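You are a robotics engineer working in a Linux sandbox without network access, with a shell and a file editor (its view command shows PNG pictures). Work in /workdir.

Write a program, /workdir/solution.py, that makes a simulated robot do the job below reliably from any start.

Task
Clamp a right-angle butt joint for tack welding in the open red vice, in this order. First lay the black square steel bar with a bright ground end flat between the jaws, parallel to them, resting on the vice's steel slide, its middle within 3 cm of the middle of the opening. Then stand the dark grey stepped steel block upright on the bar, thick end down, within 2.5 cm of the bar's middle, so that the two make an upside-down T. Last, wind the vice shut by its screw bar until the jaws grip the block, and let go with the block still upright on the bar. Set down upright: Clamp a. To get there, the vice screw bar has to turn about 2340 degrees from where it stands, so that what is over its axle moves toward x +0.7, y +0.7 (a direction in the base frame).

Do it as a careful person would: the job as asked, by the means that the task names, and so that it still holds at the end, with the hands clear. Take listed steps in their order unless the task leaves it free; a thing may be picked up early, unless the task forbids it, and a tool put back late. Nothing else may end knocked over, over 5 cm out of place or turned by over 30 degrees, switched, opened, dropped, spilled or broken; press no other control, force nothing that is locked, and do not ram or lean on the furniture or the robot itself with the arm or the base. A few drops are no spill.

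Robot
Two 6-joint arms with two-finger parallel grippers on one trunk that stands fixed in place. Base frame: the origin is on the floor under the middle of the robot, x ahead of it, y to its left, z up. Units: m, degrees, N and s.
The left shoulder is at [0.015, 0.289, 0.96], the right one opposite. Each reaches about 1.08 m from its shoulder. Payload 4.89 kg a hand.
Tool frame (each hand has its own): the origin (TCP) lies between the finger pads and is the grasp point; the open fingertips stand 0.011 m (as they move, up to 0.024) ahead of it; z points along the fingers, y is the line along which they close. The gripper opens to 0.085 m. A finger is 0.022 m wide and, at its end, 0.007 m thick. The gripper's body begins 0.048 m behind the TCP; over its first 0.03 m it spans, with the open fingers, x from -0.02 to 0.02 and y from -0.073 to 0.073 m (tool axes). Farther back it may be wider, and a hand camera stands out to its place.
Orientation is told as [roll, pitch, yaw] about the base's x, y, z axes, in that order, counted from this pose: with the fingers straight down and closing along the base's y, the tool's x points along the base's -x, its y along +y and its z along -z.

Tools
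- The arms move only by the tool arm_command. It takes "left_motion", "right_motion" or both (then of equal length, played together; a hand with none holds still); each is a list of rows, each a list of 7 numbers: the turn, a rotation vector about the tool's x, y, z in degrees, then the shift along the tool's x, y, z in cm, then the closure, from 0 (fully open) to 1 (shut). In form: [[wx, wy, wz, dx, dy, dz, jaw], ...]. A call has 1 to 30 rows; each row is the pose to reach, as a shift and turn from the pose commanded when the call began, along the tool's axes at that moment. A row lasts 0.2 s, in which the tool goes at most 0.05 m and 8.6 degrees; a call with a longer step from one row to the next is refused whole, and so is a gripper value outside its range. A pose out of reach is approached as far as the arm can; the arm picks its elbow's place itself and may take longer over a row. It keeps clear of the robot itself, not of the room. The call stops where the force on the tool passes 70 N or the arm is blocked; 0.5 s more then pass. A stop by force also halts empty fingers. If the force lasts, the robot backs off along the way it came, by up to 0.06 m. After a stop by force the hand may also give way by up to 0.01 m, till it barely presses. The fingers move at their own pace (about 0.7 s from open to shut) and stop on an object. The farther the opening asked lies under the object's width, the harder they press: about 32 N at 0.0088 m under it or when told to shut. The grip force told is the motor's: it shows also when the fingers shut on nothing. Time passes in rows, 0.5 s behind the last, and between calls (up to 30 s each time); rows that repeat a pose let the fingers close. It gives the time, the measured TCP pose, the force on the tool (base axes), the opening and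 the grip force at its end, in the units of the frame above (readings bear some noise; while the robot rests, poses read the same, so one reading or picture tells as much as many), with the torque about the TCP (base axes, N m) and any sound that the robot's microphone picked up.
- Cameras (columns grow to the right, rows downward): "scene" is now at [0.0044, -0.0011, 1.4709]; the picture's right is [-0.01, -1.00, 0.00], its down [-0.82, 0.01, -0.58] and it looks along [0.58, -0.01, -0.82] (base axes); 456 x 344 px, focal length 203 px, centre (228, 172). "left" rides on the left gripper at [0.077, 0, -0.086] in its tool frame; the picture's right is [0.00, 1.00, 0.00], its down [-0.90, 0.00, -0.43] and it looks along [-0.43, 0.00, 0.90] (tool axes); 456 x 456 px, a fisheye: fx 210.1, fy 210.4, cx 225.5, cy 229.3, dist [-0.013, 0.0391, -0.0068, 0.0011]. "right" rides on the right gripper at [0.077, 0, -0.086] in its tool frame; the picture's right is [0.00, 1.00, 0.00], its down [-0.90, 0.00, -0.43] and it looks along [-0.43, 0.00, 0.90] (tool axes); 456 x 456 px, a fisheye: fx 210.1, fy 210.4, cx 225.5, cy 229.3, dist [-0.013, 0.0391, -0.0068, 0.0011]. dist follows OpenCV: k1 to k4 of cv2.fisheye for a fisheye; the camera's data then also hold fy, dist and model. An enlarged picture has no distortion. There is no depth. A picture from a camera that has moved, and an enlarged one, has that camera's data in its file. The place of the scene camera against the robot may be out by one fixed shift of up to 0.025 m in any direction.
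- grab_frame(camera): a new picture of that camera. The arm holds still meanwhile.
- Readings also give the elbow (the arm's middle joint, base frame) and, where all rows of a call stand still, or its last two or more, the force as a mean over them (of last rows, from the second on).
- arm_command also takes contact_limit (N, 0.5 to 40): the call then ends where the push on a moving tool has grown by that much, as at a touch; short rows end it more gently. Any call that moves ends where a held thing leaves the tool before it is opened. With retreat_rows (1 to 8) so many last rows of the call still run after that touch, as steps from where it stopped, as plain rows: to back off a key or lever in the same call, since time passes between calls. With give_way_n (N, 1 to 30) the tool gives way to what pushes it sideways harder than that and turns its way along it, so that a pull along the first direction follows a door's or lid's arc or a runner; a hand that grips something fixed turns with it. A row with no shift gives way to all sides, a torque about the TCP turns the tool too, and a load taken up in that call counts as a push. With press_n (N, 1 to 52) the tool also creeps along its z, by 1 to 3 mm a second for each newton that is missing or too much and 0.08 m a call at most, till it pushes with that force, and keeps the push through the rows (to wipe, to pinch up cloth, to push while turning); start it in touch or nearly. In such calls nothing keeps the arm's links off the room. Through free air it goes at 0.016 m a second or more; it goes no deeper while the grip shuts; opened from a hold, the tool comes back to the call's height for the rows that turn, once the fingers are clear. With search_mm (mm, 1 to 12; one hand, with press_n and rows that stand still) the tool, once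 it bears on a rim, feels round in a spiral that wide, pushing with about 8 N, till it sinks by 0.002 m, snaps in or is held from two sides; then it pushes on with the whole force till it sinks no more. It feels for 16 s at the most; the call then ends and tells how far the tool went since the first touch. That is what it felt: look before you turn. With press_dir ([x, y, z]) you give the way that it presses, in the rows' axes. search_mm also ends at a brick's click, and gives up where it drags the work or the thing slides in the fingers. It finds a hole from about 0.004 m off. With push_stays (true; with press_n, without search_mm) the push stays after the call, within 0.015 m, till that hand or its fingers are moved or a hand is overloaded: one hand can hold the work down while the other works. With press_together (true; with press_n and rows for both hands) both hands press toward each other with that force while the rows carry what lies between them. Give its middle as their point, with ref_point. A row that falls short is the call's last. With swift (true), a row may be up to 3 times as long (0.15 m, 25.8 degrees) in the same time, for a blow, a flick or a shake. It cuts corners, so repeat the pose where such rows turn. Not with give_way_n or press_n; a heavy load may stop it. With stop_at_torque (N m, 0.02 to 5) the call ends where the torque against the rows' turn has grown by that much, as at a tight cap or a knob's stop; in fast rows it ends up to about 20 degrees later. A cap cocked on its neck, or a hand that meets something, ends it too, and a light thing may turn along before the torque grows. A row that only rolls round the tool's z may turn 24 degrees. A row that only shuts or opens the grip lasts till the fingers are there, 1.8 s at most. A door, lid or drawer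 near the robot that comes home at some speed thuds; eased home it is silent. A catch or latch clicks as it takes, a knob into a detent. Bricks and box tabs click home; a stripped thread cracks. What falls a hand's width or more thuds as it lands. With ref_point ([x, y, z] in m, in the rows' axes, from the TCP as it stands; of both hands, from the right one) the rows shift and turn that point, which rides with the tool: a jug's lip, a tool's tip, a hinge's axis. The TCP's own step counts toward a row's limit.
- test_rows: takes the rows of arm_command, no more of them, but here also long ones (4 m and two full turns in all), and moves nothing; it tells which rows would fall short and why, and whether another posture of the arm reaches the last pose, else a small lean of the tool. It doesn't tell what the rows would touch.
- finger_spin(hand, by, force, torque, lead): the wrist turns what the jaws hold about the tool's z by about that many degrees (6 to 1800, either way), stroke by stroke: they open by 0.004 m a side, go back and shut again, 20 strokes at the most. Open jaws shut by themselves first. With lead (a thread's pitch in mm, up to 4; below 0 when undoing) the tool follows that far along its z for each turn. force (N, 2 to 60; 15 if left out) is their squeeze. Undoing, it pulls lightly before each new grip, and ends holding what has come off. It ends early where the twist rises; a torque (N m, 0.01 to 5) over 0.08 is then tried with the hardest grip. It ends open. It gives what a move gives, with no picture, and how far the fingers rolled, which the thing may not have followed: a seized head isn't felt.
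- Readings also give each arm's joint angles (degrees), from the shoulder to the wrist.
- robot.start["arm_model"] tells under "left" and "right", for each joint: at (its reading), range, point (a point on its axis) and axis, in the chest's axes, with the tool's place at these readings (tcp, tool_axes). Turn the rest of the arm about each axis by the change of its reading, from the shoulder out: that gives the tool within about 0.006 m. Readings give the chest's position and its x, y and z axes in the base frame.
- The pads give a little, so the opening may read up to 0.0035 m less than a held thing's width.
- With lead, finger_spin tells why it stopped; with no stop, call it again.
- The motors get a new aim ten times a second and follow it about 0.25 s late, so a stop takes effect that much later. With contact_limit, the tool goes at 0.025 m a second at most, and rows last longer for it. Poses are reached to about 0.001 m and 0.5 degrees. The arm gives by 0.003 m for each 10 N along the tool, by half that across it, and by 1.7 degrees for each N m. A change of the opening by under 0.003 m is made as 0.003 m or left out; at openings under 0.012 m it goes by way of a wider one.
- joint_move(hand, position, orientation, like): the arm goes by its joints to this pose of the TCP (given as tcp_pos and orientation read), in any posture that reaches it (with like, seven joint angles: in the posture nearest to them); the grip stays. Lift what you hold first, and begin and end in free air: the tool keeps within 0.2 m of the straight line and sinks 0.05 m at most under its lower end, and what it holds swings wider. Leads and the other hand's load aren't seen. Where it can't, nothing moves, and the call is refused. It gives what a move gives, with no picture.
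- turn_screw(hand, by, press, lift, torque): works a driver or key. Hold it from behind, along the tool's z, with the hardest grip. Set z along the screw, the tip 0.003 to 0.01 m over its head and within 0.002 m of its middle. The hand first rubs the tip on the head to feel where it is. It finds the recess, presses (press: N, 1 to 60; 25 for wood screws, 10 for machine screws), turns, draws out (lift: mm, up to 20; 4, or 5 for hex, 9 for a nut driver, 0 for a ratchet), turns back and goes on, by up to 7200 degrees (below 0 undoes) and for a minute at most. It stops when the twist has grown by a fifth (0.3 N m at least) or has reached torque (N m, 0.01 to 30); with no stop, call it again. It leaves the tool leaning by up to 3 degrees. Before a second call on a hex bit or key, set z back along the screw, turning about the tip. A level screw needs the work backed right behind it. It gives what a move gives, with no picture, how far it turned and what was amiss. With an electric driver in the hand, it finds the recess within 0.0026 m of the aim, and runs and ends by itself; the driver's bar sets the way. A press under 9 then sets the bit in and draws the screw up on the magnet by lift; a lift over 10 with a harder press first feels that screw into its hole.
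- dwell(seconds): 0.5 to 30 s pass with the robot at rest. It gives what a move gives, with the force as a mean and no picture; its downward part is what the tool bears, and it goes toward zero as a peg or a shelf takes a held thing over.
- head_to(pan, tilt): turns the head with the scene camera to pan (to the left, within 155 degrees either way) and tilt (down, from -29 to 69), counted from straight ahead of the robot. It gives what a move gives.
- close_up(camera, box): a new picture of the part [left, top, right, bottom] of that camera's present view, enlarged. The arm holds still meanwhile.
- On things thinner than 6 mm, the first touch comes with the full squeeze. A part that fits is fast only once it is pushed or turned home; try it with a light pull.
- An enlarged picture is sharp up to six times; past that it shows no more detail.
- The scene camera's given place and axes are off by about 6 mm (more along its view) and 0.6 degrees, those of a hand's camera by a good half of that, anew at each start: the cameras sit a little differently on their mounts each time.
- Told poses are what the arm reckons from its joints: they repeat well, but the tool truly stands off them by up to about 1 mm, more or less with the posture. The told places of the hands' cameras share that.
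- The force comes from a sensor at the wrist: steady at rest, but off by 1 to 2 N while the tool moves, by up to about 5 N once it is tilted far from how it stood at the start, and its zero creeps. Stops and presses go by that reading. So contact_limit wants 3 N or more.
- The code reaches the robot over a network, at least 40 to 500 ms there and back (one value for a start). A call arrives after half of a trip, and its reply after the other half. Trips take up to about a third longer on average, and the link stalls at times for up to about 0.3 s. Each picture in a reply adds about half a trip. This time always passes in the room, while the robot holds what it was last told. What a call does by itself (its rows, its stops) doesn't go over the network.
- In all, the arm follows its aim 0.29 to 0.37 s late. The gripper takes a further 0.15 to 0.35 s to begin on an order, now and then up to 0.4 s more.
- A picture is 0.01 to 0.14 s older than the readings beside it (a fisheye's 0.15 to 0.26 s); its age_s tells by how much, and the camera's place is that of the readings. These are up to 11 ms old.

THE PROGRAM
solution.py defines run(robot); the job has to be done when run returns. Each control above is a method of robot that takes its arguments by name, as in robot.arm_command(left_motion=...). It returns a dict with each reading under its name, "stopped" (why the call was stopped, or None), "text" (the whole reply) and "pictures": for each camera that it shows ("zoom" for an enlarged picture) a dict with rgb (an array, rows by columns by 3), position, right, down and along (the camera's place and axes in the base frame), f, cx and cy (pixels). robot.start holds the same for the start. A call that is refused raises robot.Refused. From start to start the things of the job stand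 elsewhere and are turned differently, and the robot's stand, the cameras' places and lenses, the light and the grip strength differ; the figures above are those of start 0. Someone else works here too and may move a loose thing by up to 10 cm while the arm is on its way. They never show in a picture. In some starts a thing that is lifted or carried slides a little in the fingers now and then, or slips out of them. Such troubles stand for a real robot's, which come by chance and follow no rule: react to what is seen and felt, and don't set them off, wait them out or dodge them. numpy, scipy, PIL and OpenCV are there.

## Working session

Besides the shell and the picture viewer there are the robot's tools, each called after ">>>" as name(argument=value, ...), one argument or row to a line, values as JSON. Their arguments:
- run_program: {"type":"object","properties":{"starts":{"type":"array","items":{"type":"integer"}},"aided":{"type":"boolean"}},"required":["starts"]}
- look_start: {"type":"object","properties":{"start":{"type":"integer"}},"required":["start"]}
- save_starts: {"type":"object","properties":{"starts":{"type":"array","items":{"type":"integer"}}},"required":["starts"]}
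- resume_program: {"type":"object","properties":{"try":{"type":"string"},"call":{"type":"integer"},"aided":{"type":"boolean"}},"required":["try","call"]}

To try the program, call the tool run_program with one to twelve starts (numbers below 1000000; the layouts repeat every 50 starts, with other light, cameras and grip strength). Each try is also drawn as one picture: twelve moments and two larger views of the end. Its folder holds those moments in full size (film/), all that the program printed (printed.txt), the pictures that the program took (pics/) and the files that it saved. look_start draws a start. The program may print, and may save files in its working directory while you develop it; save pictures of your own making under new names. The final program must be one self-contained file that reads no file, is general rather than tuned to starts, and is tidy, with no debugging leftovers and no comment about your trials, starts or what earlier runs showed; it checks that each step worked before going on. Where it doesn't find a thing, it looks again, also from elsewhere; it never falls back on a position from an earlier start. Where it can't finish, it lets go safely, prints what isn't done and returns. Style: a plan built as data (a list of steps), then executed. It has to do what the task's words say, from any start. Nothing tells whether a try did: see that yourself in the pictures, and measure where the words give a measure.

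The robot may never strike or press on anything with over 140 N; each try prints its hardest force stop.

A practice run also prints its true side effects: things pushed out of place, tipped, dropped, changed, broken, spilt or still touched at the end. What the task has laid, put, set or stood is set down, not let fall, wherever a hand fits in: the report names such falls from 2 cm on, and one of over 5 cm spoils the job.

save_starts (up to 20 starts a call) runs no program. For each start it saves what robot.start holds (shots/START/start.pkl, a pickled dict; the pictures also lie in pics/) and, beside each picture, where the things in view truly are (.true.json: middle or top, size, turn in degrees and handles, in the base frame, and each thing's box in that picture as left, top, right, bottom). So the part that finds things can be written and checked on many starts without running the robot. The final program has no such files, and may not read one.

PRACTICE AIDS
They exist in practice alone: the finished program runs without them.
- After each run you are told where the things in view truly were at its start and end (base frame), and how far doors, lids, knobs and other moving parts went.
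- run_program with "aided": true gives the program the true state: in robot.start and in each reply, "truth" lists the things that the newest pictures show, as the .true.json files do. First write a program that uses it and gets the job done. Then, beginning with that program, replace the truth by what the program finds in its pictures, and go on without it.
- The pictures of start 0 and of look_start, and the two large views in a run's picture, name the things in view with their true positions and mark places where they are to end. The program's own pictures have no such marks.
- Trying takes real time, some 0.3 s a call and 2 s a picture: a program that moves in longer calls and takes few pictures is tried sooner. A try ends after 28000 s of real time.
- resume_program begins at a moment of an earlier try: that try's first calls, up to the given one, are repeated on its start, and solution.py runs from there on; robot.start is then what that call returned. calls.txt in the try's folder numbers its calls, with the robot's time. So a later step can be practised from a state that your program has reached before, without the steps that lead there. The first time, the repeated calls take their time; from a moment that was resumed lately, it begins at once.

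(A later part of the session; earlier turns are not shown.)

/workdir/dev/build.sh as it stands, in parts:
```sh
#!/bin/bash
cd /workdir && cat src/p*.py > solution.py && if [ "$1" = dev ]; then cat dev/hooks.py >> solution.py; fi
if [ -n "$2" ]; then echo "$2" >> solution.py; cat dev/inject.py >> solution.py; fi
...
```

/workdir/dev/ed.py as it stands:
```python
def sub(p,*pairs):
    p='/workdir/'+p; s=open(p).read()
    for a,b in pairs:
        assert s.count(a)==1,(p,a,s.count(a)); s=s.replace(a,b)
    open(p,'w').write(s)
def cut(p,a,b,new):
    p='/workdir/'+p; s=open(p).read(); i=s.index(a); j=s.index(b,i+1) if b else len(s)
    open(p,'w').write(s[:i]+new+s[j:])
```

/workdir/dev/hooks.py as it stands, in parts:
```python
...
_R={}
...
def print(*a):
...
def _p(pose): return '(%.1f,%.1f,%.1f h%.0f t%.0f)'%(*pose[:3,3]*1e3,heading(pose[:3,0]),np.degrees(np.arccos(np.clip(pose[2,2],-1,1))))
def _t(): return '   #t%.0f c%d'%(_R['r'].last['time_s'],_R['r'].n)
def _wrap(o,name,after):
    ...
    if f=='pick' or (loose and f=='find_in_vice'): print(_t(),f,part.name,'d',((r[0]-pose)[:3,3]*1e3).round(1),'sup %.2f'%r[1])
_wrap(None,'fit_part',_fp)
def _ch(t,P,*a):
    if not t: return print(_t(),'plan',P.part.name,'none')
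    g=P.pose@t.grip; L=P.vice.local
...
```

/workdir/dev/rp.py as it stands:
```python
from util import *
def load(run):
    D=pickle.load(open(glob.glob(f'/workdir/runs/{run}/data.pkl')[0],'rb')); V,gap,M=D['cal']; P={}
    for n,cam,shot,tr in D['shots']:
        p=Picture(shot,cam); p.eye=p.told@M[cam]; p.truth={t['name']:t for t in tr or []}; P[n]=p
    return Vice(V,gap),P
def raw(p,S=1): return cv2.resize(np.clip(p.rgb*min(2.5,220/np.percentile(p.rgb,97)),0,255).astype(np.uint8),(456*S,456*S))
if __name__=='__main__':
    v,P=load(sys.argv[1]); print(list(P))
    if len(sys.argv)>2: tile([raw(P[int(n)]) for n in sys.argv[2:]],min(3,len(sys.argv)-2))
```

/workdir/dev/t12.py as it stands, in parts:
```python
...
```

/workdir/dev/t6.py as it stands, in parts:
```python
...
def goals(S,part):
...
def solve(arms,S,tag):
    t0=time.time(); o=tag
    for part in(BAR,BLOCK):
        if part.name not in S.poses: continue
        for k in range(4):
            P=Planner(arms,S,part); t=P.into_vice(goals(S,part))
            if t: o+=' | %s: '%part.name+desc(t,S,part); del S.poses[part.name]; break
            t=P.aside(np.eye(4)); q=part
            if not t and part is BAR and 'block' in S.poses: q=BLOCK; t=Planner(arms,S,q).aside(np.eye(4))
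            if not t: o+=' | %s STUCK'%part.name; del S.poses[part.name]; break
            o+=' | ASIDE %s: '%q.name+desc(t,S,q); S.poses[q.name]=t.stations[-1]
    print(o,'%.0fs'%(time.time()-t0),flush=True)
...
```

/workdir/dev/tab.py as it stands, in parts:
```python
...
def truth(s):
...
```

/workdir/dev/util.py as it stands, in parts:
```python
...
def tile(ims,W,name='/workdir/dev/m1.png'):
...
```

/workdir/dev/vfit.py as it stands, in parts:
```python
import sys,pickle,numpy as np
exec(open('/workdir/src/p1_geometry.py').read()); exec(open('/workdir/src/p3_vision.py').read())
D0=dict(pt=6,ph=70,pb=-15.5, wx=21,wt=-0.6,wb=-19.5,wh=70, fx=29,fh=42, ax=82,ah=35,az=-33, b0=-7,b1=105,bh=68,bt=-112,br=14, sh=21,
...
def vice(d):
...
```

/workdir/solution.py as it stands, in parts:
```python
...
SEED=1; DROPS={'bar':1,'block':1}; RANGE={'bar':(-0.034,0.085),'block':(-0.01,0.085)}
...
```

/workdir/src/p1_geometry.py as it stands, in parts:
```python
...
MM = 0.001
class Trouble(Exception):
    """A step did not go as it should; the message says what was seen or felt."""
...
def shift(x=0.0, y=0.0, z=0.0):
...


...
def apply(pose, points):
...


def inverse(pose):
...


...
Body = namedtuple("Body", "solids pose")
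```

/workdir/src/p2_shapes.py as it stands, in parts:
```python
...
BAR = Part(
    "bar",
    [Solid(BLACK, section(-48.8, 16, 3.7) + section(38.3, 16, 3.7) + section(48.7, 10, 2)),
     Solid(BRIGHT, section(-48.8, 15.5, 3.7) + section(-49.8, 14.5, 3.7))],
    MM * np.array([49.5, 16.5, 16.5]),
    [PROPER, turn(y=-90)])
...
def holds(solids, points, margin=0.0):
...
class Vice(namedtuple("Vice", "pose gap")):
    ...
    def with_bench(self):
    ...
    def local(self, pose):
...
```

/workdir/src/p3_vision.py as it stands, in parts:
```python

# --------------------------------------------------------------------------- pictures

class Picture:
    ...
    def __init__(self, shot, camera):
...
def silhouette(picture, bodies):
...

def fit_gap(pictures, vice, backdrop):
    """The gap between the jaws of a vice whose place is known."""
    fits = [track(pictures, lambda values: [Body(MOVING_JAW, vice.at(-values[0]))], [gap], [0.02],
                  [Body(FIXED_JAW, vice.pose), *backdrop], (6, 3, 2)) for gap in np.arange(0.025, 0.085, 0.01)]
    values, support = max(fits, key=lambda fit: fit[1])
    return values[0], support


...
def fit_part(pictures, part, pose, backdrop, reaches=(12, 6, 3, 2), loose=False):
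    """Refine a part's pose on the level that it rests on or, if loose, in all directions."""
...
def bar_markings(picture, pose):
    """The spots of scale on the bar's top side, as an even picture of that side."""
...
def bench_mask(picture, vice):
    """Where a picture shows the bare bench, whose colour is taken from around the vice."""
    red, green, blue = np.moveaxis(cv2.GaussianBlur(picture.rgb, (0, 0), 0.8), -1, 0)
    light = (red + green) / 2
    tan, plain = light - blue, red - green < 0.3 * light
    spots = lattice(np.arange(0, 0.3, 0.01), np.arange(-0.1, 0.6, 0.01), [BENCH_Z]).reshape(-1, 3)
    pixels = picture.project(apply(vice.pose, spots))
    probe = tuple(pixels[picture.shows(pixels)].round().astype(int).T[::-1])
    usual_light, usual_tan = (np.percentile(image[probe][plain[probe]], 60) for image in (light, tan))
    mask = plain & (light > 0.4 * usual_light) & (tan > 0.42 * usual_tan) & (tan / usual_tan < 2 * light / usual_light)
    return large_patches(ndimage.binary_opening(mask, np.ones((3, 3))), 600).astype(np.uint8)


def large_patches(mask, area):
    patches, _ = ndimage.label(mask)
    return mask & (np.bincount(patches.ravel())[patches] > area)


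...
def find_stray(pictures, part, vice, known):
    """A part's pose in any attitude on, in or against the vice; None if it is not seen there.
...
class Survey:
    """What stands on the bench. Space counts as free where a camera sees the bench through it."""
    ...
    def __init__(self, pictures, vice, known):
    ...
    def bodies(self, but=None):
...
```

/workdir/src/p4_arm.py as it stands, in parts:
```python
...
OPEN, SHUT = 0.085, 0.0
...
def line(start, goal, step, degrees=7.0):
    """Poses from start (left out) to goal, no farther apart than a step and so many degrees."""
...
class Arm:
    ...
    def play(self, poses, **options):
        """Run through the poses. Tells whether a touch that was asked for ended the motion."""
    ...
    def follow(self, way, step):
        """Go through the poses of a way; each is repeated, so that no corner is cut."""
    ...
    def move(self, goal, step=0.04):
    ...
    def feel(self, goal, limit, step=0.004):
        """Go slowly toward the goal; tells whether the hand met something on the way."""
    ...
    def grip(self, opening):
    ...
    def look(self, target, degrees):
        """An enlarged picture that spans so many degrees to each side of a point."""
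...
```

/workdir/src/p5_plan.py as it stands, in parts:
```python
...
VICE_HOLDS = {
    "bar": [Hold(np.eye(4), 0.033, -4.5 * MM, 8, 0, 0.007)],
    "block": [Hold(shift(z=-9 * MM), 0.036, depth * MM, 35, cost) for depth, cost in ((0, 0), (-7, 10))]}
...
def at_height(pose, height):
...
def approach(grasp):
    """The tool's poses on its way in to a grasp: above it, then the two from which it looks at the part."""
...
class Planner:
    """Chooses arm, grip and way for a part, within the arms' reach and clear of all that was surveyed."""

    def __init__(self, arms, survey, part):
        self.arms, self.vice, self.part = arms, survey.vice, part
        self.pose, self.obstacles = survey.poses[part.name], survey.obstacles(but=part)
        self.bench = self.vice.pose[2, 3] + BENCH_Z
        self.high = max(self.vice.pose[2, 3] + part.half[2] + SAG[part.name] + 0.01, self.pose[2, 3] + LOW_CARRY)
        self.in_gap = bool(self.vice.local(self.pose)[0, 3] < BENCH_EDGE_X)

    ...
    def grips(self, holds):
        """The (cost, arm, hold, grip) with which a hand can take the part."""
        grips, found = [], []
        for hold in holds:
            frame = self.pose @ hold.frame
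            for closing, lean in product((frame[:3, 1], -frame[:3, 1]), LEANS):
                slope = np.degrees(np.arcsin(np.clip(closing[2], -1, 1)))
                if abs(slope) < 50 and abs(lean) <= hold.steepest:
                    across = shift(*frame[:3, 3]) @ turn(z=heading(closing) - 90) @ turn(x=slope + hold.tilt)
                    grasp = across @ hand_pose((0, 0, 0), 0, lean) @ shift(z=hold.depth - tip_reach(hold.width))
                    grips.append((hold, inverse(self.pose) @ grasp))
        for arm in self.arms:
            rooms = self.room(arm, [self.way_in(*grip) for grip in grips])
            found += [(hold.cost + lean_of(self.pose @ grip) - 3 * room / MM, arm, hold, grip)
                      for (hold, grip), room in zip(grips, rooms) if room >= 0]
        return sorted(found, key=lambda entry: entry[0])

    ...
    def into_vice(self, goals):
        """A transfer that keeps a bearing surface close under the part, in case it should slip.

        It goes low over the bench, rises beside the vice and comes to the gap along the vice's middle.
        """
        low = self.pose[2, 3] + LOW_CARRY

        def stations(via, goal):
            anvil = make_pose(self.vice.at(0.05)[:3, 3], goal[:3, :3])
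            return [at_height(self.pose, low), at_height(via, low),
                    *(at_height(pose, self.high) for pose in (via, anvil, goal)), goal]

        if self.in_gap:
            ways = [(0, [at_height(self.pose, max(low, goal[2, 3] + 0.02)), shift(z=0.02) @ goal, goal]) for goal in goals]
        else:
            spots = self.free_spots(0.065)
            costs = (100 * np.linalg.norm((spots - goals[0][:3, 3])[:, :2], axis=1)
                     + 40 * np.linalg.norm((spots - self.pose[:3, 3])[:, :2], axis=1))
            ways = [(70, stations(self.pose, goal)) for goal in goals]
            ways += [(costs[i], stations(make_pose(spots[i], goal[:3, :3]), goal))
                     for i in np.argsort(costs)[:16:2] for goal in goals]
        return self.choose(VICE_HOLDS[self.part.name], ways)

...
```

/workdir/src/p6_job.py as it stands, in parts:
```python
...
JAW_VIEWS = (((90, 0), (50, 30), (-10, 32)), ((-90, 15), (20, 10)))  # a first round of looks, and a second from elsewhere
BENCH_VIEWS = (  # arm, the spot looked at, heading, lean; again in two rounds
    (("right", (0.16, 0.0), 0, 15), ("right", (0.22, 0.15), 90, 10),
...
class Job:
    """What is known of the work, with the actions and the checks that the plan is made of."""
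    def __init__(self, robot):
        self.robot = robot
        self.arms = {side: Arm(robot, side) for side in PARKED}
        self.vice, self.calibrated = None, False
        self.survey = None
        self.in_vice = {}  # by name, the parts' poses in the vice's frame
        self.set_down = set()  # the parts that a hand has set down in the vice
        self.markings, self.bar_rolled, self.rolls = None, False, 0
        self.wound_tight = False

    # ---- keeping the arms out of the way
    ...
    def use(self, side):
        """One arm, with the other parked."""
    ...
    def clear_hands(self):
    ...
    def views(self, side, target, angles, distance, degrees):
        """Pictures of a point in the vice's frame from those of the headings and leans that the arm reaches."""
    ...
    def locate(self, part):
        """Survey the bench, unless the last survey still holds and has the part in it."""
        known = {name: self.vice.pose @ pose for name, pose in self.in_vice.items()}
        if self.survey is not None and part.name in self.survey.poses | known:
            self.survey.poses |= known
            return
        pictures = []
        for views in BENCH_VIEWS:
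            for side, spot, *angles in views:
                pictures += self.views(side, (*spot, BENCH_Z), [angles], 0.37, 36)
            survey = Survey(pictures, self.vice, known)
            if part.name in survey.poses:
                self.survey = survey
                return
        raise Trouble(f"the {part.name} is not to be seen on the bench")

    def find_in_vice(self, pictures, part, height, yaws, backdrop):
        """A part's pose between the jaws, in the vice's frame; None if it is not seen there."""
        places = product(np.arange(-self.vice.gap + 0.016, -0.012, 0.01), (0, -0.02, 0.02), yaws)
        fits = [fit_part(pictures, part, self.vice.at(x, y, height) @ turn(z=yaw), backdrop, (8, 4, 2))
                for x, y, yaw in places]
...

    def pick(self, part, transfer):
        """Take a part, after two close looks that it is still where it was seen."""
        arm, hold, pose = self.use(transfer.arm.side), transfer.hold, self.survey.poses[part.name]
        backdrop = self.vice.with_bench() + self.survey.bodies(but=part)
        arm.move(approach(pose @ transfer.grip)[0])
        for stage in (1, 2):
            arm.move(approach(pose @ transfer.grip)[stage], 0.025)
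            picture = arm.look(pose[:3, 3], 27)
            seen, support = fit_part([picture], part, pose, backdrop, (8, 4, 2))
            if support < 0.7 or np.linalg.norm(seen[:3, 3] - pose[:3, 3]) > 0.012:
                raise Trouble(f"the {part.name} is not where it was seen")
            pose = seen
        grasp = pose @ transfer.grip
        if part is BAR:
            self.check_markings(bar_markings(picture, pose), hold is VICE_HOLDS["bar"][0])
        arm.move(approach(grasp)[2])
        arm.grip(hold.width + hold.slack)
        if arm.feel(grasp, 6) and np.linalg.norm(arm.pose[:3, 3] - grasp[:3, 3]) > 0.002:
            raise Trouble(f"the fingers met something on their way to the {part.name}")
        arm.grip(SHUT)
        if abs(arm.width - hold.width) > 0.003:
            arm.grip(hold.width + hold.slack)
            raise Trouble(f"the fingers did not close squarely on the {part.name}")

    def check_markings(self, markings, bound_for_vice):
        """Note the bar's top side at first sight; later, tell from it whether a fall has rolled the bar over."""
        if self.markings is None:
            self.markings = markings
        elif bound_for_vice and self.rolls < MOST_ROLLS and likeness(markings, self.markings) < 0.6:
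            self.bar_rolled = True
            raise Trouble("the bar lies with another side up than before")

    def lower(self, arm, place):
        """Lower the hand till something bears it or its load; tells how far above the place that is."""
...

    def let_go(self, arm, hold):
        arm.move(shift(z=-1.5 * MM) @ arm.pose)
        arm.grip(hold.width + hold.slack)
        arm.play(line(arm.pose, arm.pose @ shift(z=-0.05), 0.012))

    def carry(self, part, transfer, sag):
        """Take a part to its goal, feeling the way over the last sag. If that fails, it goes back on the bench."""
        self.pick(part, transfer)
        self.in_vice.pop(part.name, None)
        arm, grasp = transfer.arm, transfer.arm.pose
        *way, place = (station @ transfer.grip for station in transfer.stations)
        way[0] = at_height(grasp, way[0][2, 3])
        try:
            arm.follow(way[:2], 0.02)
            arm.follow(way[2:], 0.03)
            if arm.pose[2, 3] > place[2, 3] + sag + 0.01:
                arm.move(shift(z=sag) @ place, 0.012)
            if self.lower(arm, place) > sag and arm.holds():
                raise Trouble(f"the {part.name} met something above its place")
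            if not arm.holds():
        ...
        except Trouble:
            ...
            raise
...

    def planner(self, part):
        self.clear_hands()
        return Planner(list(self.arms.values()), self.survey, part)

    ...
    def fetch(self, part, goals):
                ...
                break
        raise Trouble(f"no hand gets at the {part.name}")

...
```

```bash
cd /workdir/dev; python - <<'E'
from ed import *
sub('src/p3_vision.py',
('''    usual_light, usual_tan = (np.percentile(image[probe][plain[probe]], 60) for image in (light, tan))
''','''    if not plain[probe].any():
        return np.zeros(plain.shape, np.uint8)
    usual_light, usual_tan = (np.percentile(image[probe][plain[probe]], 60) for image in (light, tan))
'''),
('''def large_patches''','''def bare_share(picture, body, vice):
    """How much of a body's place in a picture shows the bench instead."""
    place = cv2.erode(silhouette(picture, [body]), np.ones((13, 13), np.uint8))
    return np.sum(bench_mask(picture, vice) & place) / max(place.sum(), 1)


def large_patches'''))
cut('src/p3_vision.py','def fit_gap','# ------','')
sub('src/p5_plan.py',
("    def __init__(self, arms, survey, part):\n        self.arms, self.vice, self.part = arms, survey.vice, part",
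 "    def __init__(self, arms, survey, part, failed_grasps):\n        self.arms, self.vice, self.part, self.failed_grasps = arms, survey.vice, part, failed_grasps"),
("""                    grips.append((hold, inverse(self.pose) @ grasp))
""","""                    if not any(np.allclose(grasp, failed, atol=[0.3, 0.3, 0.3, 0.01]) for failed in self.failed_grasps):
                        grips.append((hold, inverse(self.pose) @ grasp))
"""),
("""            ways = [(0, [at_height(self.pose, max(low, goal[2, 3] + 0.02)), shift(z=0.02) @ goal, goal]) for goal in goals]
""","""            ways = [(cost, [at_height(self.pose, height), at_height(goal, height), goal])
                    for cost, height in ((0, max(low, goals[0][2, 3] + 0.02)), (30, self.high)) for goal in goals]
"""))
sub('src/p6_job.py',
("Planner(list(self.arms.values()), self.survey, part)","Planner(list(self.arms.values()), self.survey, part, self.failed_grasps)"),
("        self.wound_tight = False\n","        self.failed_grasps = []\n        self.wound_tight = False\n"),
("""        raise Trouble(f"no hand gets at the {part.name}")""","""        self.failed_grasps.clear()
        raise Trouble(f"no hand gets at the {part.name}")"""),
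("""                self.survey = survey
                return
        raise Trouble(f"the {part.name} is not to be seen on the bench")
""","""                self.survey = survey
                return
        around = self.views("left", (0.03, 0, -0.05), STRAY_VIEWS, 0.22, 34)
        pose = find_stray(around, part, self.vice, survey.bodies())
        if pose is None:
            raise Trouble(f"the {part.name} is not to be seen, on the bench or about the vice")
        self.survey = Survey(pictures, self.vice, known | {part.name: pose})
"""),
("BENCH_VIEWS = (","STRAY_VIEWS = ((90, 0), (90, 28), (0, 30), (0, 0), (0, -30), (-90, 28))\nBENCH_VIEWS = ("))
cut('src/p6_job.py','    def pick(','    def check_markings','''    def pick(self, part, transfer):
        """Take a part, with two close looks on the way in and a third that it lies in the fingers as planned."""
        arm, hold, pose = self.use(transfer.arm.side), transfer.hold, self.survey.poses[part.name]
        backdrop = self.vice.with_bench() + self.survey.bodies(but=part)
        arm.move(approach(pose @ transfer.grip)[0])
        for stage in (1, 2):
            arm.move(approach(pose @ transfer.grip)[stage], 0.025)
            picture = arm.look(pose[:3, 3], 27)
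            seen, support = fit_part([picture], part, pose, backdrop, (8, 4, 2))
            if (support < 0.4 or np.linalg.norm(seen[:3, 3] - pose[:3, 3]) > 0.012
                    or bare_share(picture, Body(part.solids, seen), self.vice) > 0.05):
                raise self.missed(pose @ transfer.grip, f"the {part.name} is not where it was seen")
            pose = seen
        if part is BAR:
            self.check_markings(bar_markings(picture, pose), hold is VICE_HOLDS["bar"][0])
        grasp = pose @ transfer.grip
        arm.move(approach(grasp)[2])
        arm.grip(hold.width + hold.slack)
        if arm.feel(grasp, 6) and np.linalg.norm(arm.pose[:3, 3] - grasp[:3, 3]) > 0.002:
            self.withdraw(arm, hold)
            raise self.missed(grasp, f"the fingers met something on their way to the {part.name}")
        arm.grip(SHUT)
        if (abs(arm.width - hold.width) > 0.003
                or bare_share(arm.look(pose[:3, 3], 34), Body(part.solids, pose), self.vice) > 0.08):
            self.withdraw(arm, hold)
            raise self.missed(grasp, f"the fingers did not close squarely on the {part.name}")

    def missed(self, grasp, message):
        """The trouble for a grasp that failed, which is noted so that another is tried next."""
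        self.failed_grasps.append(grasp)
        return Trouble(message)

''')
cut('src/p6_job.py','    def let_go','    def carry','''    def withdraw(self, arm, hold):
        arm.grip(max(hold.width, arm.width if arm.holds() else 0) + hold.slack)
        arm.play(line(arm.pose, arm.pose @ shift(z=-0.05), 0.012))

    def let_go(self, arm, hold):
        arm.move(shift(z=-1.5 * MM) @ arm.pose)
        self.withdraw(arm, hold)

''')
sub('dev/hooks.py',("_wrap(None,'fit_part',_fp)","""_wrap(None,'fit_part',_fp)
_wrap(None,'bare_share',lambda r,*a:print(_t(),'bare %.3f'%r))
_wrap(None,'find_stray',lambda r,p,part,v,k:print(_t(),'stray',len(p),part.name,r is not None and _p(v.local(r))))"""))
sub('dev/t6.py',("P=Planner(arms,S,part)","P=Planner(arms,S,part,[])"),("Planner(arms,S,q)","Planner(arms,S,q,[])"))
E
sed -i 's/Planner(arms,S,\(BAR\|BLOCK\))/Planner(arms,S,\1,[])/g' t12.py
cat > inject.py <<'E'


# ======== dev: drop the part on purpose at a random place of its way, to test the recovery
_rng=None
_carry=Job.carry
def _c(j,part,t,sag):
    global _rng
    if _rng is None: _rng=np.random.default_rng(int(abs(_R['r'].start['left_tcp_pos'][0])*1e4)+SEED); _R['drops']=dict(DROPS)
    if not(t.hold.steepest<40 and _R['drops'][part.name]>0 and len(t.stations)>4): return _carry(j,part,t,sag)
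    j.pick(part,t); A=t.arm; W=[s@t.grip for s in t.stations]; u=_rng.uniform(*RANGE[part.name]); i=int(u)
    A.follow(W[:2],0.02); A.follow(W[2:i+1]+[line(W[i],W[i+1],1e-3)[int((u-i)*len(line(W[i],W[i+1],1e-3)))]],0.03)
    at=_p(j.vice.local(A.pose@inverse(t.grip))); A.grip(t.hold.width+0.006); A.play([A.pose]*3); _R['drops'][part.name]-=1
    j.clear_hands(); j.views('left',(0.03,0,-0.05),((0,0),),0.3,34)
    for x in _R['shots'][-1][3] or []:
        if x['name'][:5]==dict(bar='groun',block='spare')[part.name]: at+=' landed %s yaw %s tilt %s'%((apply(inverse(j.vice.pose),[x['centre']])[0]*1e3).round(),x['yaw'],x['tilt'])
    raise Trouble('injected drop of the %s at %s c%d'%(part.name,at,_R['r'].n))
Job.carry=_c
E
cd ..; dev/build.sh dev "SEED=2; DROPS={'bar':1,'block':1}; RANGE={'bar':(2.7,4.6),'block':(2.7,4.8)}"
```

```text
1394 solution.py
```

>>> run_program(
  starts=[4,13,25,26,36,37],
  aided=true,
)

```text
start 4: the program ran to its end; ended at 1754 s after 1072 calls; force stops 0; side effects: billet on the floor; billet was dropped, not set down; picture: runs/015_start4/film.png
truly, at the start (base frame, m): ground steel billet middle [0.906, -0.183, 0.736], turned -45.0 degrees; vice jaw middle [0.509, -0.113, 0.79], slid to 0.07 (shut 0.0, open 0.08); spare clamp jaw middle [0.829, 0.023, 0.763], turned -87.0 degrees; vice screw bar middle [0.456, -0.06, 0.766], turned to 4200.0 degrees (shut 0.0, open 200.0); current dial middle [0.811, -0.443, 0.83], turned to 0.0 degrees (shut 0.0, open 180.0); welder power switch middle [0.881, -0.372, 0.83], turned to 0.0 degrees (shut 0.0, open 90.0); hand welding shield middle [0.99, -0.565, 1.039], turned -135.0 degrees
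truly, at the end (base frame, m): ground steel billet middle [0.361, -0.243, 0.016], turned -138.0 degrees; vice jaw middle [0.509, -0.113, 0.79], slid to 0.07 (shut 0.0, open 0.08); spare clamp jaw middle [0.829, 0.023, 0.763], turned -87.0 degrees; vice screw bar middle [0.456, -0.06, 0.766], turned to 4200.0 degrees (shut 0.0, open 200.0)
truly, parts that move: vice jaw slides from 0 (shut) to 80 (open) mm: 70 at the start, 70 to 70 on the way, 70 at the end; vice screw bar turns from 0 (shut) to 200 (open) degrees: 4200 at the start, 4200 to 4200 on the way, 4200 at the end; current dial turns from 0 (shut) to 180 (open) degrees: 0 at the start, 0 to 0 on the way, 0 at the end; welder power switch turns from 0 (shut) to 90 (open) degrees: 0 at the start, 0 to 0 on the way, 0 at the end; welding tool arm slides from 0 (shut) to 68 (open) mm: -0 at the start, -0 to -0 on the way, -0 at the end; welding arm outer link turns from 0 (shut) to -200 (open) degrees: 0 at the start, 0 to 0 on the way, 0 at the end; torch trigger slides from 0 (shut) to 6 (open) mm: -0 at the start, -0 to -0 on the way, -0 at the end
  injected drop of the bar at (1.9,-1.3,38.1 h90 t0) landed [ -82. -197. -830.] yaw -138.0 tilt 0 c94
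  the bar is not to be seen, on the bench or about the vice
  the bar is not to be seen, on the bench or about the vice
  the bar is not to be seen, on the bench or about the vice
  the bar is not to be seen, on the bench or about the vice
  the bar is not to be seen, on the bench or about the vice
  the bar is not to be seen, on the bench or about the vice
  the bar is not to be seen, on the bench or about the vice
  the bar is not to be seen, on the bench or about the vice
  the bar is not to be seen, on the bench or about the vice
  the bar is not to be seen, on the bench or about the vice
  the bar is not to be seen, on the bench or about the vice
  the bar is not to be seen, on the bench or about the vice
  the bar is not to be seen, on the bench or about the vice
Not done: lay the bar on the slide; draw the bar to the moving jaw; stand the block on the bar; wind the vice shut on the block

start 13: the program ran to its end; ended at 805 s after 403 calls; force stops 0; side effects: none; picture: runs/015_start13/film.png
truly, at the start (base frame, m): ground steel billet middle [0.932, -0.088, 0.736], turned -45.0 degrees; vice jaw middle [0.544, -0.077, 0.79], slid to 0.07 (shut 0.0, open 0.08); spare clamp jaw middle [0.904, 0.159, 0.763], turned -28.0 degrees; vice screw bar middle [0.491, -0.025, 0.766], turned to 4200.0 degrees (shut 0.0, open 200.0); current dial middle [0.846, -0.407, 0.83], turned to 0.0 degrees (shut 0.0, open 180.0); welder power switch middle [0.916, -0.336, 0.83], turned to 0.0 degrees (shut 0.0, open 90.0)
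truly, at the end (base frame, m): ground steel billet middle [0.584, -0.116, 0.798], turned -45.0 degrees; vice jaw middle [0.573, -0.106, 0.79], slid to 0.0295 (shut 0.0, open 0.08); spare clamp jaw middle [0.583, -0.115, 0.858], turned -45.0 degrees; vice screw bar middle [0.52, -0.053, 0.766], turned to 1769.9 degrees (shut 0.0, open 200.0)
truly, parts that move: vice jaw slides from 0 (shut) to 80 (open) mm: 70 at the start, 29.5 to 70 on the way, 29.5 at the end; vice screw bar turns from 0 (shut) to 200 (open) degrees: 4200 at the start, 1769.9 to 4200 on the way, 1769.9 at the end; current dial turns from 0 (shut) to 180 (open) degrees: 0 at the start, 0 to 0 on the way, 0 at the end; welder power switch turns from 0 (shut) to 90 (open) degrees: 0 at the start, 0 to 0 on the way, 0 at the end; welding tool arm slides from 0 (shut) to 68 (open) mm: -0 at the start, -0 to -0 on the way, -0 at the end; welding arm outer link turns from 0 (shut) to -200 (open) degrees: 0 at the start, 0 to 0 on the way, 0 at the end; torch trigger slides from 0 (shut) to 6 (open) mm: -0 at the start, -0 to -0 on the way, -0 at the end
  injected drop of the bar at (-36.7,0.8,-9.0 h90 t0) landed [-36.   1. -48.] yaw -45.0 tilt 0 c96
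  the bar is not where it was seen
  injected drop of the block at (5.0,0.9,99.3 h0 t0) landed [ 5.  1. 42.] yaw -45.0 tilt 0 c253
The joint is clamped.

start 25: the program ran to its end; ended at 1805 s after 766 calls; force stops 0; side effects: none; picture: runs/015_start25/film.png
truly, at the start (base frame, m): ground steel billet middle [0.888, -0.054, 0.736], turned -45.0 degrees; vice jaw middle [0.509, -0.042, 0.79], slid to 0.07 (shut 0.0, open 0.08); spare clamp jaw middle [0.727, -0.024, 0.763], turned 99.0 degrees; vice screw bar middle [0.456, 0.011, 0.766], turned to 4200.0 degrees (shut 0.0, open 200.0); current dial middle [0.811, -0.372, 0.83], turned to 0.0 degrees (shut 0.0, open 180.0); welder power switch middle [0.881, -0.301, 0.83], turned to 0.0 degrees (shut 0.0, open 90.0); hand welding shield middle [0.99, -0.495, 1.039], turned -135.0 degrees
truly, at the end (base frame, m): ground steel billet middle [0.548, -0.079, 0.798], turned -46.0 degrees; vice jaw middle [0.537, -0.071, 0.79], slid to 0.0295 (shut 0.0, open 0.08); spare clamp jaw middle [0.548, -0.079, 0.858], turned 135.0 degrees; vice screw bar middle [0.485, -0.018, 0.766], turned to 1770.2 degrees (shut 0.0, open 200.0)
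truly, parts that move: vice jaw slides from 0 (shut) to 80 (open) mm: 70 at the start, 29.5 to 70 on the way, 29.5 at the end; vice screw bar turns from 0 (shut) to 200 (open) degrees: 4200 at the start, 1770.2 to 4200 on the way, 1770.2 at the end; current dial turns from 0 (shut) to 180 (open) degrees: 0 at the start, 0 to 0 on the way, 0 at the end; welder power switch turns from 0 (shut) to 90 (open) degrees: 0 at the start, 0 to 0 on the way, 0 at the end; welding tool arm slides from 0 (shut) to 68 (open) mm: -0 at the start, -0 to -0 on the way, -0 at the end; welding arm outer link turns from 0 (shut) to -200 (open) degrees: 0 at the start, 0 to 0 on the way, 0 at the end; torch trigger slides from 0 (shut) to 6 (open) mm: -0 at the start, -0 to -0 on the way, -0 at the end
  injected drop of the bar at (16.6,-1.7,38.1 h90 t0) landed [17. -2. 16.] yaw -45.0 tilt 0 c94
  injected drop of the block at (-3.6,-0.4,97.8 h-180 t0) landed [-20. -10. -20.] yaw 136.0 tilt 0 c252
  no hand gets at the block
  no hand gets at the block
  no hand gets at the block
  no hand gets at the block
  no hand gets at the block
The joint is clamped.

start 26: the program ran to its end; ended at 2101 s after 1119 calls; force stops 0; side effects: none; picture: runs/015_start26/film.png
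truly, at the start (base frame, m): ground steel billet middle [0.932, -0.07, 0.736], turned -45.0 degrees; vice jaw middle [0.544, -0.007, 0.79], slid to 0.07 (shut 0.0, open 0.08); spare clamp jaw middle [0.868, 0.153, 0.763], turned 17.0 degrees; vice screw bar middle [0.491, 0.046, 0.766], turned to 4200.0 degrees (shut 0.0, open 200.0); current dial middle [0.846, -0.337, 0.83], turned to 0.0 degrees (shut 0.0, open 180.0); welder power switch middle [0.916, -0.266, 0.83], turned to 0.0 degrees (shut 0.0, open 90.0); hand welding shield middle [1.025, -0.459, 1.039], turned -135.0 degrees
truly, at the end (base frame, m): ground steel billet middle [0.556, -0.019, 0.798], turned 134.0 degrees; vice jaw middle [0.544, -0.007, 0.79], slid to 0.07 (shut 0.0, open 0.08); spare clamp jaw middle [0.582, -0.045, 0.85], turned -45.0 degrees; vice screw bar middle [0.491, 0.046, 0.766], turned to 4200.0 degrees (shut 0.0, open 200.0)
truly, parts that move: vice jaw slides from 0 (shut) to 80 (open) mm: 70 at the start, 70 to 70 on the way, 70 at the end; vice screw bar turns from 0 (shut) to 200 (open) degrees: 4200 at the start, 4200 to 4200 on the way, 4200 at the end; current dial turns from 0 (shut) to 180 (open) degrees: 0 at the start, 0 to 0 on the way, 0 at the end; welder power switch turns from 0 (shut) to 90 (open) degrees: 0 at the start, 0 to 0 on the way, 0 at the end; welding tool arm slides from 0 (shut) to 68 (open) mm: -0 at the start, -0 to -0 on the way, -0 at the end; welding arm outer link turns from 0 (shut) to -200 (open) degrees: 0 at the start, 0 to 0 on the way, 0 at the end; torch trigger slides from 0 (shut) to 6 (open) mm: -0 at the start, -0 to -0 on the way, -0 at the end
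  injected drop of the bar at (60.4,36.5,37.2 h90 t0) landed [ 275.  125. -110.] yaw 96.0 tilt 90 c94
  the bar lies with another side up than before
  the bar lies with another side up than before
  the bar lies with another side up than before
  injected drop of the block at (4.0,-0.1,98.7 h0 t0) landed [ 5.  0. 42.] yaw -45.0 tilt 0 c458
  the block is not where it was seen
  the block is not to be seen, on the bench or about the vice
  the block is not to be seen, on the bench or about the vice
  the block is not to be seen, on the bench or about the vice
  the block is not to be seen, on the bench or about the vice
  the block is not to be seen, on the bench or about the vice
  the block is not to be seen, on the bench or about the vice
  the block is not to be seen, on the bench or about the vice
Not done: stand the block on the bar; wind the vice shut on the block

start 36: the program ran to its end; ended at 1733 s after 990 calls; force stops 0; side effects: billet tipped; billet on the floor; billet was dropped, not set down; picture: runs/015_start36/film.png
truly, at the start (base frame, m): ground steel billet middle [0.816, -0.306, 0.736], turned -45.0 degrees; vice jaw middle [0.58, -0.113, 0.79], slid to 0.07 (shut 0.0, open 0.08); spare clamp jaw middle [0.909, -0.042, 0.763], turned 67.0 degrees; vice screw bar middle [0.527, -0.06, 0.766], turned to 4200.0 degrees (shut 0.0, open 200.0); current dial middle [0.881, -0.443, 0.83], turned to 0.0 degrees (shut 0.0, open 180.0)
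truly, at the end (base frame, m): ground steel billet middle [0.819, 0.21, 0.016], turned 147.0 degrees; vice jaw middle [0.58, -0.113, 0.79], slid to 0.07 (shut 0.0, open 0.08); spare clamp jaw middle [0.909, -0.042, 0.763], turned 67.0 degrees; vice screw bar middle [0.527, -0.06, 0.766], turned to 4200.0 degrees (shut 0.0, open 200.0)
truly, parts that move: vice jaw slides from 0 (shut) to 80 (open) mm: 70 at the start, 70 to 70 on the way, 70 at the end; vice screw bar turns from 0 (shut) to 200 (open) degrees: 4200 at the start, 4200 to 4200 on the way, 4200 at the end; current dial turns from 0 (shut) to 180 (open) degrees: 0 at the start, 0 to 0 on the way, 0 at the end; welder power switch turns from 0 (shut) to 90 (open) degrees: 0 at the start, 0 to 0 on the way, 0 at the end; welding tool arm slides from 0 (shut) to 68 (open) mm: -0 at the start, -0 to -0 on the way, -0 at the end; welding arm outer link turns from 0 (shut) to -200 (open) degrees: 0 at the start, 0 to 0 on the way, 0 at the end; torch trigger slides from 0 (shut) to 6 (open) mm: -0 at the start, -0 to -0 on the way, -0 at the end
  injected drop of the bar at (-13.2,0.7,38.6 h90 t0) landed [ 233.   29. -110.] yaw -45.0 tilt 0 c91
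  the bar is not to be seen, on the bench or about the vice
  the bar is not to be seen, on the bench or about the vice
  the bar is not to be seen, on the bench or about the vice
  the bar is not to be seen, on the bench or about the vice
  the bar is not to be seen, on the bench or about the vice
  the bar is not to be seen, on the bench or about the vice
  the bar is not to be seen, on the bench or about the vice
  the bar is not to be seen, on the bench or about the vice
  the bar is not to be seen, on the bench or about the vice
  the bar is not to be seen, on the bench or about the vice
  the bar is not to be seen, on the bench or about the vice
  the bar is not to be seen, on the bench or about the vice
  the bar is not to be seen, on the bench or about the vice
Not done: lay the bar on the slide; draw the bar to the moving jaw; stand the block on the bar; wind the vice shut on the block

start 37: the program ran to its end; ended at 809 s after 492 calls; force stops 0; side effects: jaw tipped; jaw on the floor; jaw was dropped, not set down; billet was dropped, not set down; picture: runs/015_start37/film.png
truly, at the start (base frame, m): ground steel billet middle [0.734, -0.299, 0.736], turned -45.0 degrees; vice jaw middle [0.509, -0.113, 0.79], slid to 0.07 (shut 0.0, open 0.08); spare clamp jaw middle [0.92, 0.139, 0.763], turned 84.0 degrees; vice screw bar middle [0.456, -0.06, 0.766], turned to 4200.0 degrees (shut 0.0, open 200.0); current dial middle [0.811, -0.443, 0.83], turned to 0.0 degrees (shut 0.0, open 180.0); welder power switch middle [0.881, -0.372, 0.83], turned to 0.0 degrees (shut 0.0, open 90.0)
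truly, at the end (base frame, m): ground steel billet middle [0.519, -0.122, 0.798], turned 143.0 degrees; vice jaw middle [0.509, -0.113, 0.79], slid to 0.07 (shut 0.0, open 0.08); spare clamp jaw middle [0.428, 0.253, 0.016], turned -88.0 degrees; vice screw bar middle [0.456, -0.06, 0.766], turned to 4200.0 degrees (shut 0.0, open 200.0)
truly, parts that move: vice jaw slides from 0 (shut) to 80 (open) mm: 70 at the start, 70 to 70 on the way, 70 at the end; vice screw bar turns from 0 (shut) to 200 (open) degrees: 4200 at the start, 4200 to 4200 on the way, 4200 at the end; current dial turns from 0 (shut) to 180 (open) degrees: 0 at the start, 0 to 0 on the way, 0 at the end; welder power switch turns from 0 (shut) to 90 (open) degrees: 0 at the start, 0 to 0 on the way, 0 at the end; welding tool arm slides from 0 (shut) to 68 (open) mm: -0 at the start, -0 to -0 on the way, -0 at the end; welding arm outer link turns from 0 (shut) to -200 (open) degrees: 0 at the start, 0 to 0 on the way, 0 at the end; torch trigger slides from 0 (shut) to 6 (open) mm: -0 at the start, -0 to -0 on the way, -0 at the end
  injected drop of the bar at (37.1,0.3,39.2 h90 t0) landed [ 211.   -4. -110.] yaw 132.0 tilt 180 c96
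  the bar lies with another side up than before
  the bar is not where it was seen
  the bar lies with another side up than before
  injected drop of the block at (-9.1,0.1,98.2 h180 t0) landed [-386.  200. -830.] yaw -88.0 tilt 90 c422
Not done: draw the bar to the moving jaw; stand the block on the bar; wind the vice shut on the block
```

```bash
cd /workdir; f(){ grep -v -e find_in_vice -e '^find the' -e '^measure' -e '^turn a bar' -e '^lay the' -e '^stand the' -e test_rows runs/$1/log.txt | sed -e 's/^ *#//' | cut -c1-150 | awk '!/inspect gap 7.*\{\}/'; }; f 015_start13 | sed -n '/injected/,$p' | head -22; echo; f 015_start25 | sed -n '/injected drop of the block/,$p' | uniq -f2 | awk 'NR<9||/stray/||/plan block [lr]/||/pick/||/lower/'; echo; f 015_start26 | sed -n '/injected drop of the block/,$p' | head -22; echo;  f 015_start37 | sed -n '/likeness/,$p' | grep -v -e plan -e 'bare 0.000' -e survey| tail -n 44
```

```text
  injected drop of the bar at (-36.7,0.8,-9.0 h90 t0) landed [-36.   1. -48.] yaw -45.0 tilt 0 c96
t177 c109 inspect gap 71.4 {'bar': '(-35.1,1.5,-46.6 h90 t1)'}
t211 c129 survey 4 {'bar': '(-35.1,1.5,-46.6 h90 t1)', 'block': '(19.3,421.4,-81.0 h18 t0)'}
t220 c131 plan bar left h-90 lean0 hold(0,33,-5,t0) via(-36,-0) hi30 goal(-36,-0) c-9
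t231 c135 pick bar d [0.9 1.  0. ] sup 0.92
t231 c135 bare 0.000
t233 c138 pick bar d [-0.1 -0.2  0. ] sup 0.94
t233 c138 bare 0.096
  the bar is not where it was seen
t257 c153 inspect gap 71.4 {'bar': '(-35.0,1.6,-46.6 h91 t1)'}
t289 c173 survey 4 {'bar': '(-35.0,1.6,-46.6 h91 t1)', 'block': '(19.5,421.5,-81.0 h18 t0)'}
t298 c175 plan bar left h91 lean0 hold(0,33,-5,t0) via(-36,-0) hi30 goal(-36,-0) c-10
t307 c179 pick bar d [-0.1 -0.4  0. ] sup 0.91
t307 c179 bare 0.000
t310 c182 pick bar d [-0.4  0.1  0. ] sup 0.89
t310 c182 bare 0.000
t310 c182 likeness 0.81
t319 c188 bare 0.046
t319 c188 picked bar 0.0328 38.8
t327 c192 lower 1.3 [-0.8 -0.1 -5.5] 0.0328
t347 c207 inspect gap 71.4 {'bar': '(-35.1,0.7,-46.4 h91 t1)'}
draw the bar to the moving jaw

  injected drop of the block at (-3.6,-0.4,97.8 h-180 t0) landed [-20. -10. -20.] yaw 136.0 tilt 0 c252
t560 c265 inspect gap 71.8 {'bar': '(-56.4,1.3,-47.0 h89 t1)'}
t600 c285 survey 4 {'bar': '(-56.4,1.3,-47.0 h89 t1)'}
t638 c302 survey 8 {'bar': '(-56.4,1.3,-47.0 h89 t1)'}
t681 c324 stray 5 block (-8.2,-14.8,-50.3 h-6 t15)
t681 c324 survey 8 {'bar': '(-56.4,1.3,-47.0 h89 t1)', 'block': '(-8.2,-14.8,-50.3 h-6 t15)'}
t699 c327 plan block none
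  no hand gets at the block
t860 c398 stray 5 block (-20.3,-10.0,-54.6 h-179 t176)
t1026 c472 stray 5 block (-9.1,-13.8,-61.5 h9 t25)
t1198 c546 stray 5 block (-12.6,-10.6,-47.8 h12 t13)
t1380 c620 stray 5 block (-2.0,-13.0,-21.4 h1 t14)
t1564 c694 stray 5 block (-20.3,-11.1,-18.1 h180 t6)
t1580 c698 plan block left h-0 lean0 hold(0,36,0,t0) via(-51,1) hi52 goal(-51,1) c-33
t1595 c702 pick block d [-0.4 -0.6  0. ] sup 0.90
t1599 c705 pick block d [ 1.8 -2.4  0. ] sup 0.86
t1611 c711 picked block 0.036 22.2
t1616 c713 lower 17.8 [ 0.1 -1.7 -6.8] 0.036

  injected drop of the block at (4.0,-0.1,98.7 h0 t0) landed [ 5.  0. 42.] yaw -45.0 tilt 0 c458
t912 c471 inspect gap 71.4 {'bar': '(-52.7,-0.6,-46.6 h-90 t0)'}
t945 c491 survey 4 {'bar': '(-52.7,-0.6,-46.6 h-90 t0)'}
t978 c508 survey 8 {'bar': '(-52.7,-0.6,-46.6 h-90 t0)'}
t1013 c530 stray 5 block (5.8,0.9,43.9 h7 t7)
t1013 c530 survey 8 {'bar': '(-52.7,-0.6,-46.6 h-90 t0)', 'block': '(5.8,0.9,43.9 h7 t7)'}
t1030 c534 plan block left h7 lean0 hold(0,36,0,t0) via(90,150) hi55 goal(-50,-1) c-4
t1048 c538 pick block d [-3.7  2.5  0. ] sup 0.75
t1048 c538 bare 0.000
t1051 c541 pick block d [-1.5  0.5  0. ] sup 0.75
t1051 c541 bare 0.000
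t1060 c547 bare 0.000
t1060 c547 picked block 0.036 33.3
t1075 c552 lower 2.4 [ 0.3  0.  -5.3] 0.036
t1111 c575 inspect gap 71.4 {'bar': '(-53.0,-0.8,-46.2 h-91 t1)'}
t1120 c579 plan block left h0 lean0 hold(0,36,0,t0) via(-50,-1) hi30 goal(-50,-1) c-36
t1137 c583 pick block d [ 14.8 -13.6   0. ] sup 0.43
  the block is not where it was seen
t1160 c598 inspect gap 71.4 {'bar': '(-52.9,-0.6,-46.4 h-90 t1)'}
t1195 c618 survey 4 {'bar': '(-52.9,-0.6,-46.4 h-90 t1)'}
t1229 c635 survey 8 {'bar': '(-52.9,-0.6,-46.4 h-90 t1)'}
t1268 c657 stray 5 block False

t273 c182 likeness 0.14
t281 c188 bare 0.079
t281 c188 picked bar 0.0332 25.7
t292 c191 lower -3.5 [-2.  -1.3 -7.3] 0.0328
t338 c217 pick bar d [ 0.9 -0.3  0. ] sup 0.98
t338 c217 bare 0.033
t340 c220 pick bar d [-0.2  0.1  0. ] sup 0.99
t340 c220 bare 0.054
  the bar is not where it was seen
t408 c261 pick bar d [ 1.  -0.3  0. ] sup 0.98
t410 c264 pick bar d [-0.4  0.5  0. ] sup 0.94
t410 c264 likeness 0.18
  the bar lies with another side up than before
t484 c305 pick bar d [ 1.  -0.5  0. ] sup 0.98
t487 c308 pick bar d [-0.5  0.6  0. ] sup 0.95
t487 c308 likeness 0.19
t496 c314 bare 0.007
t496 c314 picked bar 0.0328 25.9
t505 c317 lower -3.3 [-2.7 -1.9 -8.3] 0.0328
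t559 c344 pick bar d [-0.4  0.6  0. ] sup 0.92
t561 c347 pick bar d [-0. -0.  0.] sup 0.89
t561 c347 likeness 0.85
t570 c353 picked bar 0.0328 26.1
t583 c358 lower 0.1 [-1.6  0.2 -6.3] 0.0328
t609 c376 inspect gap 71.6 {'bar': '(-34.9,-1.8,-46.7 h-90 t0)'}
draw the bar to the moving jaw
t619 c380 lower -1.3 [ 0.5 -0.7  0.4] 0.0
t640 c394 inspect gap 71.6 {'bar': '(-52.2,-0.4,-46.8 h-90 t1)'}
t659 c402 pick block d [-0.4  0.4  0. ] sup 0.98
t662 c405 pick block d [0.1 0.2 0. ] sup 0.98
t671 c411 picked block 0.036 25.5
  injected drop of the block at (-9.1,0.1,98.2 h180 t0) landed [-386.  200. -830.] yaw -88.0 tilt 90 c422
t714 c435 inspect gap 71.6 {'bar': '(-55.7,-0.6,-46.6 h-80 t1)'}
draw the bar to the moving jaw
t724 c439 lower -1.5 [ 0.9 -0.5  0.8] 0.0
t743 c453 inspect gap 71.6 {'bar': '(-55.0,0.0,-47.4 h-81 t1)'}
draw the bar to the moving jaw
t753 c457 lower -1.3 [ 0.1 -0.3  0.8] 0.0
t772 c471 inspect gap 71.6 {'bar': '(-55.0,0.1,-47.2 h-81 t1)'}
draw the bar to the moving jaw
t782 c475 lower -1.2 [ 0.6 -0.9  0. ] 0.0
t801 c489 inspect gap 71.6 {'bar': '(-55.0,-0.1,-47.1 h-82 t1)'}
Not done: draw the bar to the moving jaw; stand the block on the bar; wind the vice shut on the block
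t809 c492 end
```

```bash
cd /workdir/dev; python - <<'E'
from rp import *
ims=[]
for r,n in (('015_start25',324),('015_start26',530),('015_start26',657)):
    v,P=load(r); K=[k for k in P if k<=n][-5:]
    ims+=[cv2.resize(raw(P[k])[40:380,60:400],(340,340)) for k in (K[0],K[1],K[2],K[4])]
    print(P[K[0]].truth['spare clamp jaw'])
tile(ims,4)
E
```

```text
{'name': 'spare clamp jaw', 'centre': [0.537, -0.085, 0.825], 'size': [0.032, 0.036, 0.087], 'yaw': 136.0, 'tilt': 0, 'foot_top_z': [0.782, 0.869]}
{'name': 'spare clamp jaw', 'centre': [0.597, -0.059, 0.888], 'size': [0.032, 0.036, 0.087], 'yaw': -45.0, 'tilt': 0, 'foot_top_z': [0.845, 0.932]}
{'name': 'spare clamp jaw', 'centre': [0.582, -0.045, 0.85], 'size': [0.032, 0.036, 0.087], 'yaw': -45.0, 'tilt': 30, 'foot_top_z': [0.805, 0.896]}
```

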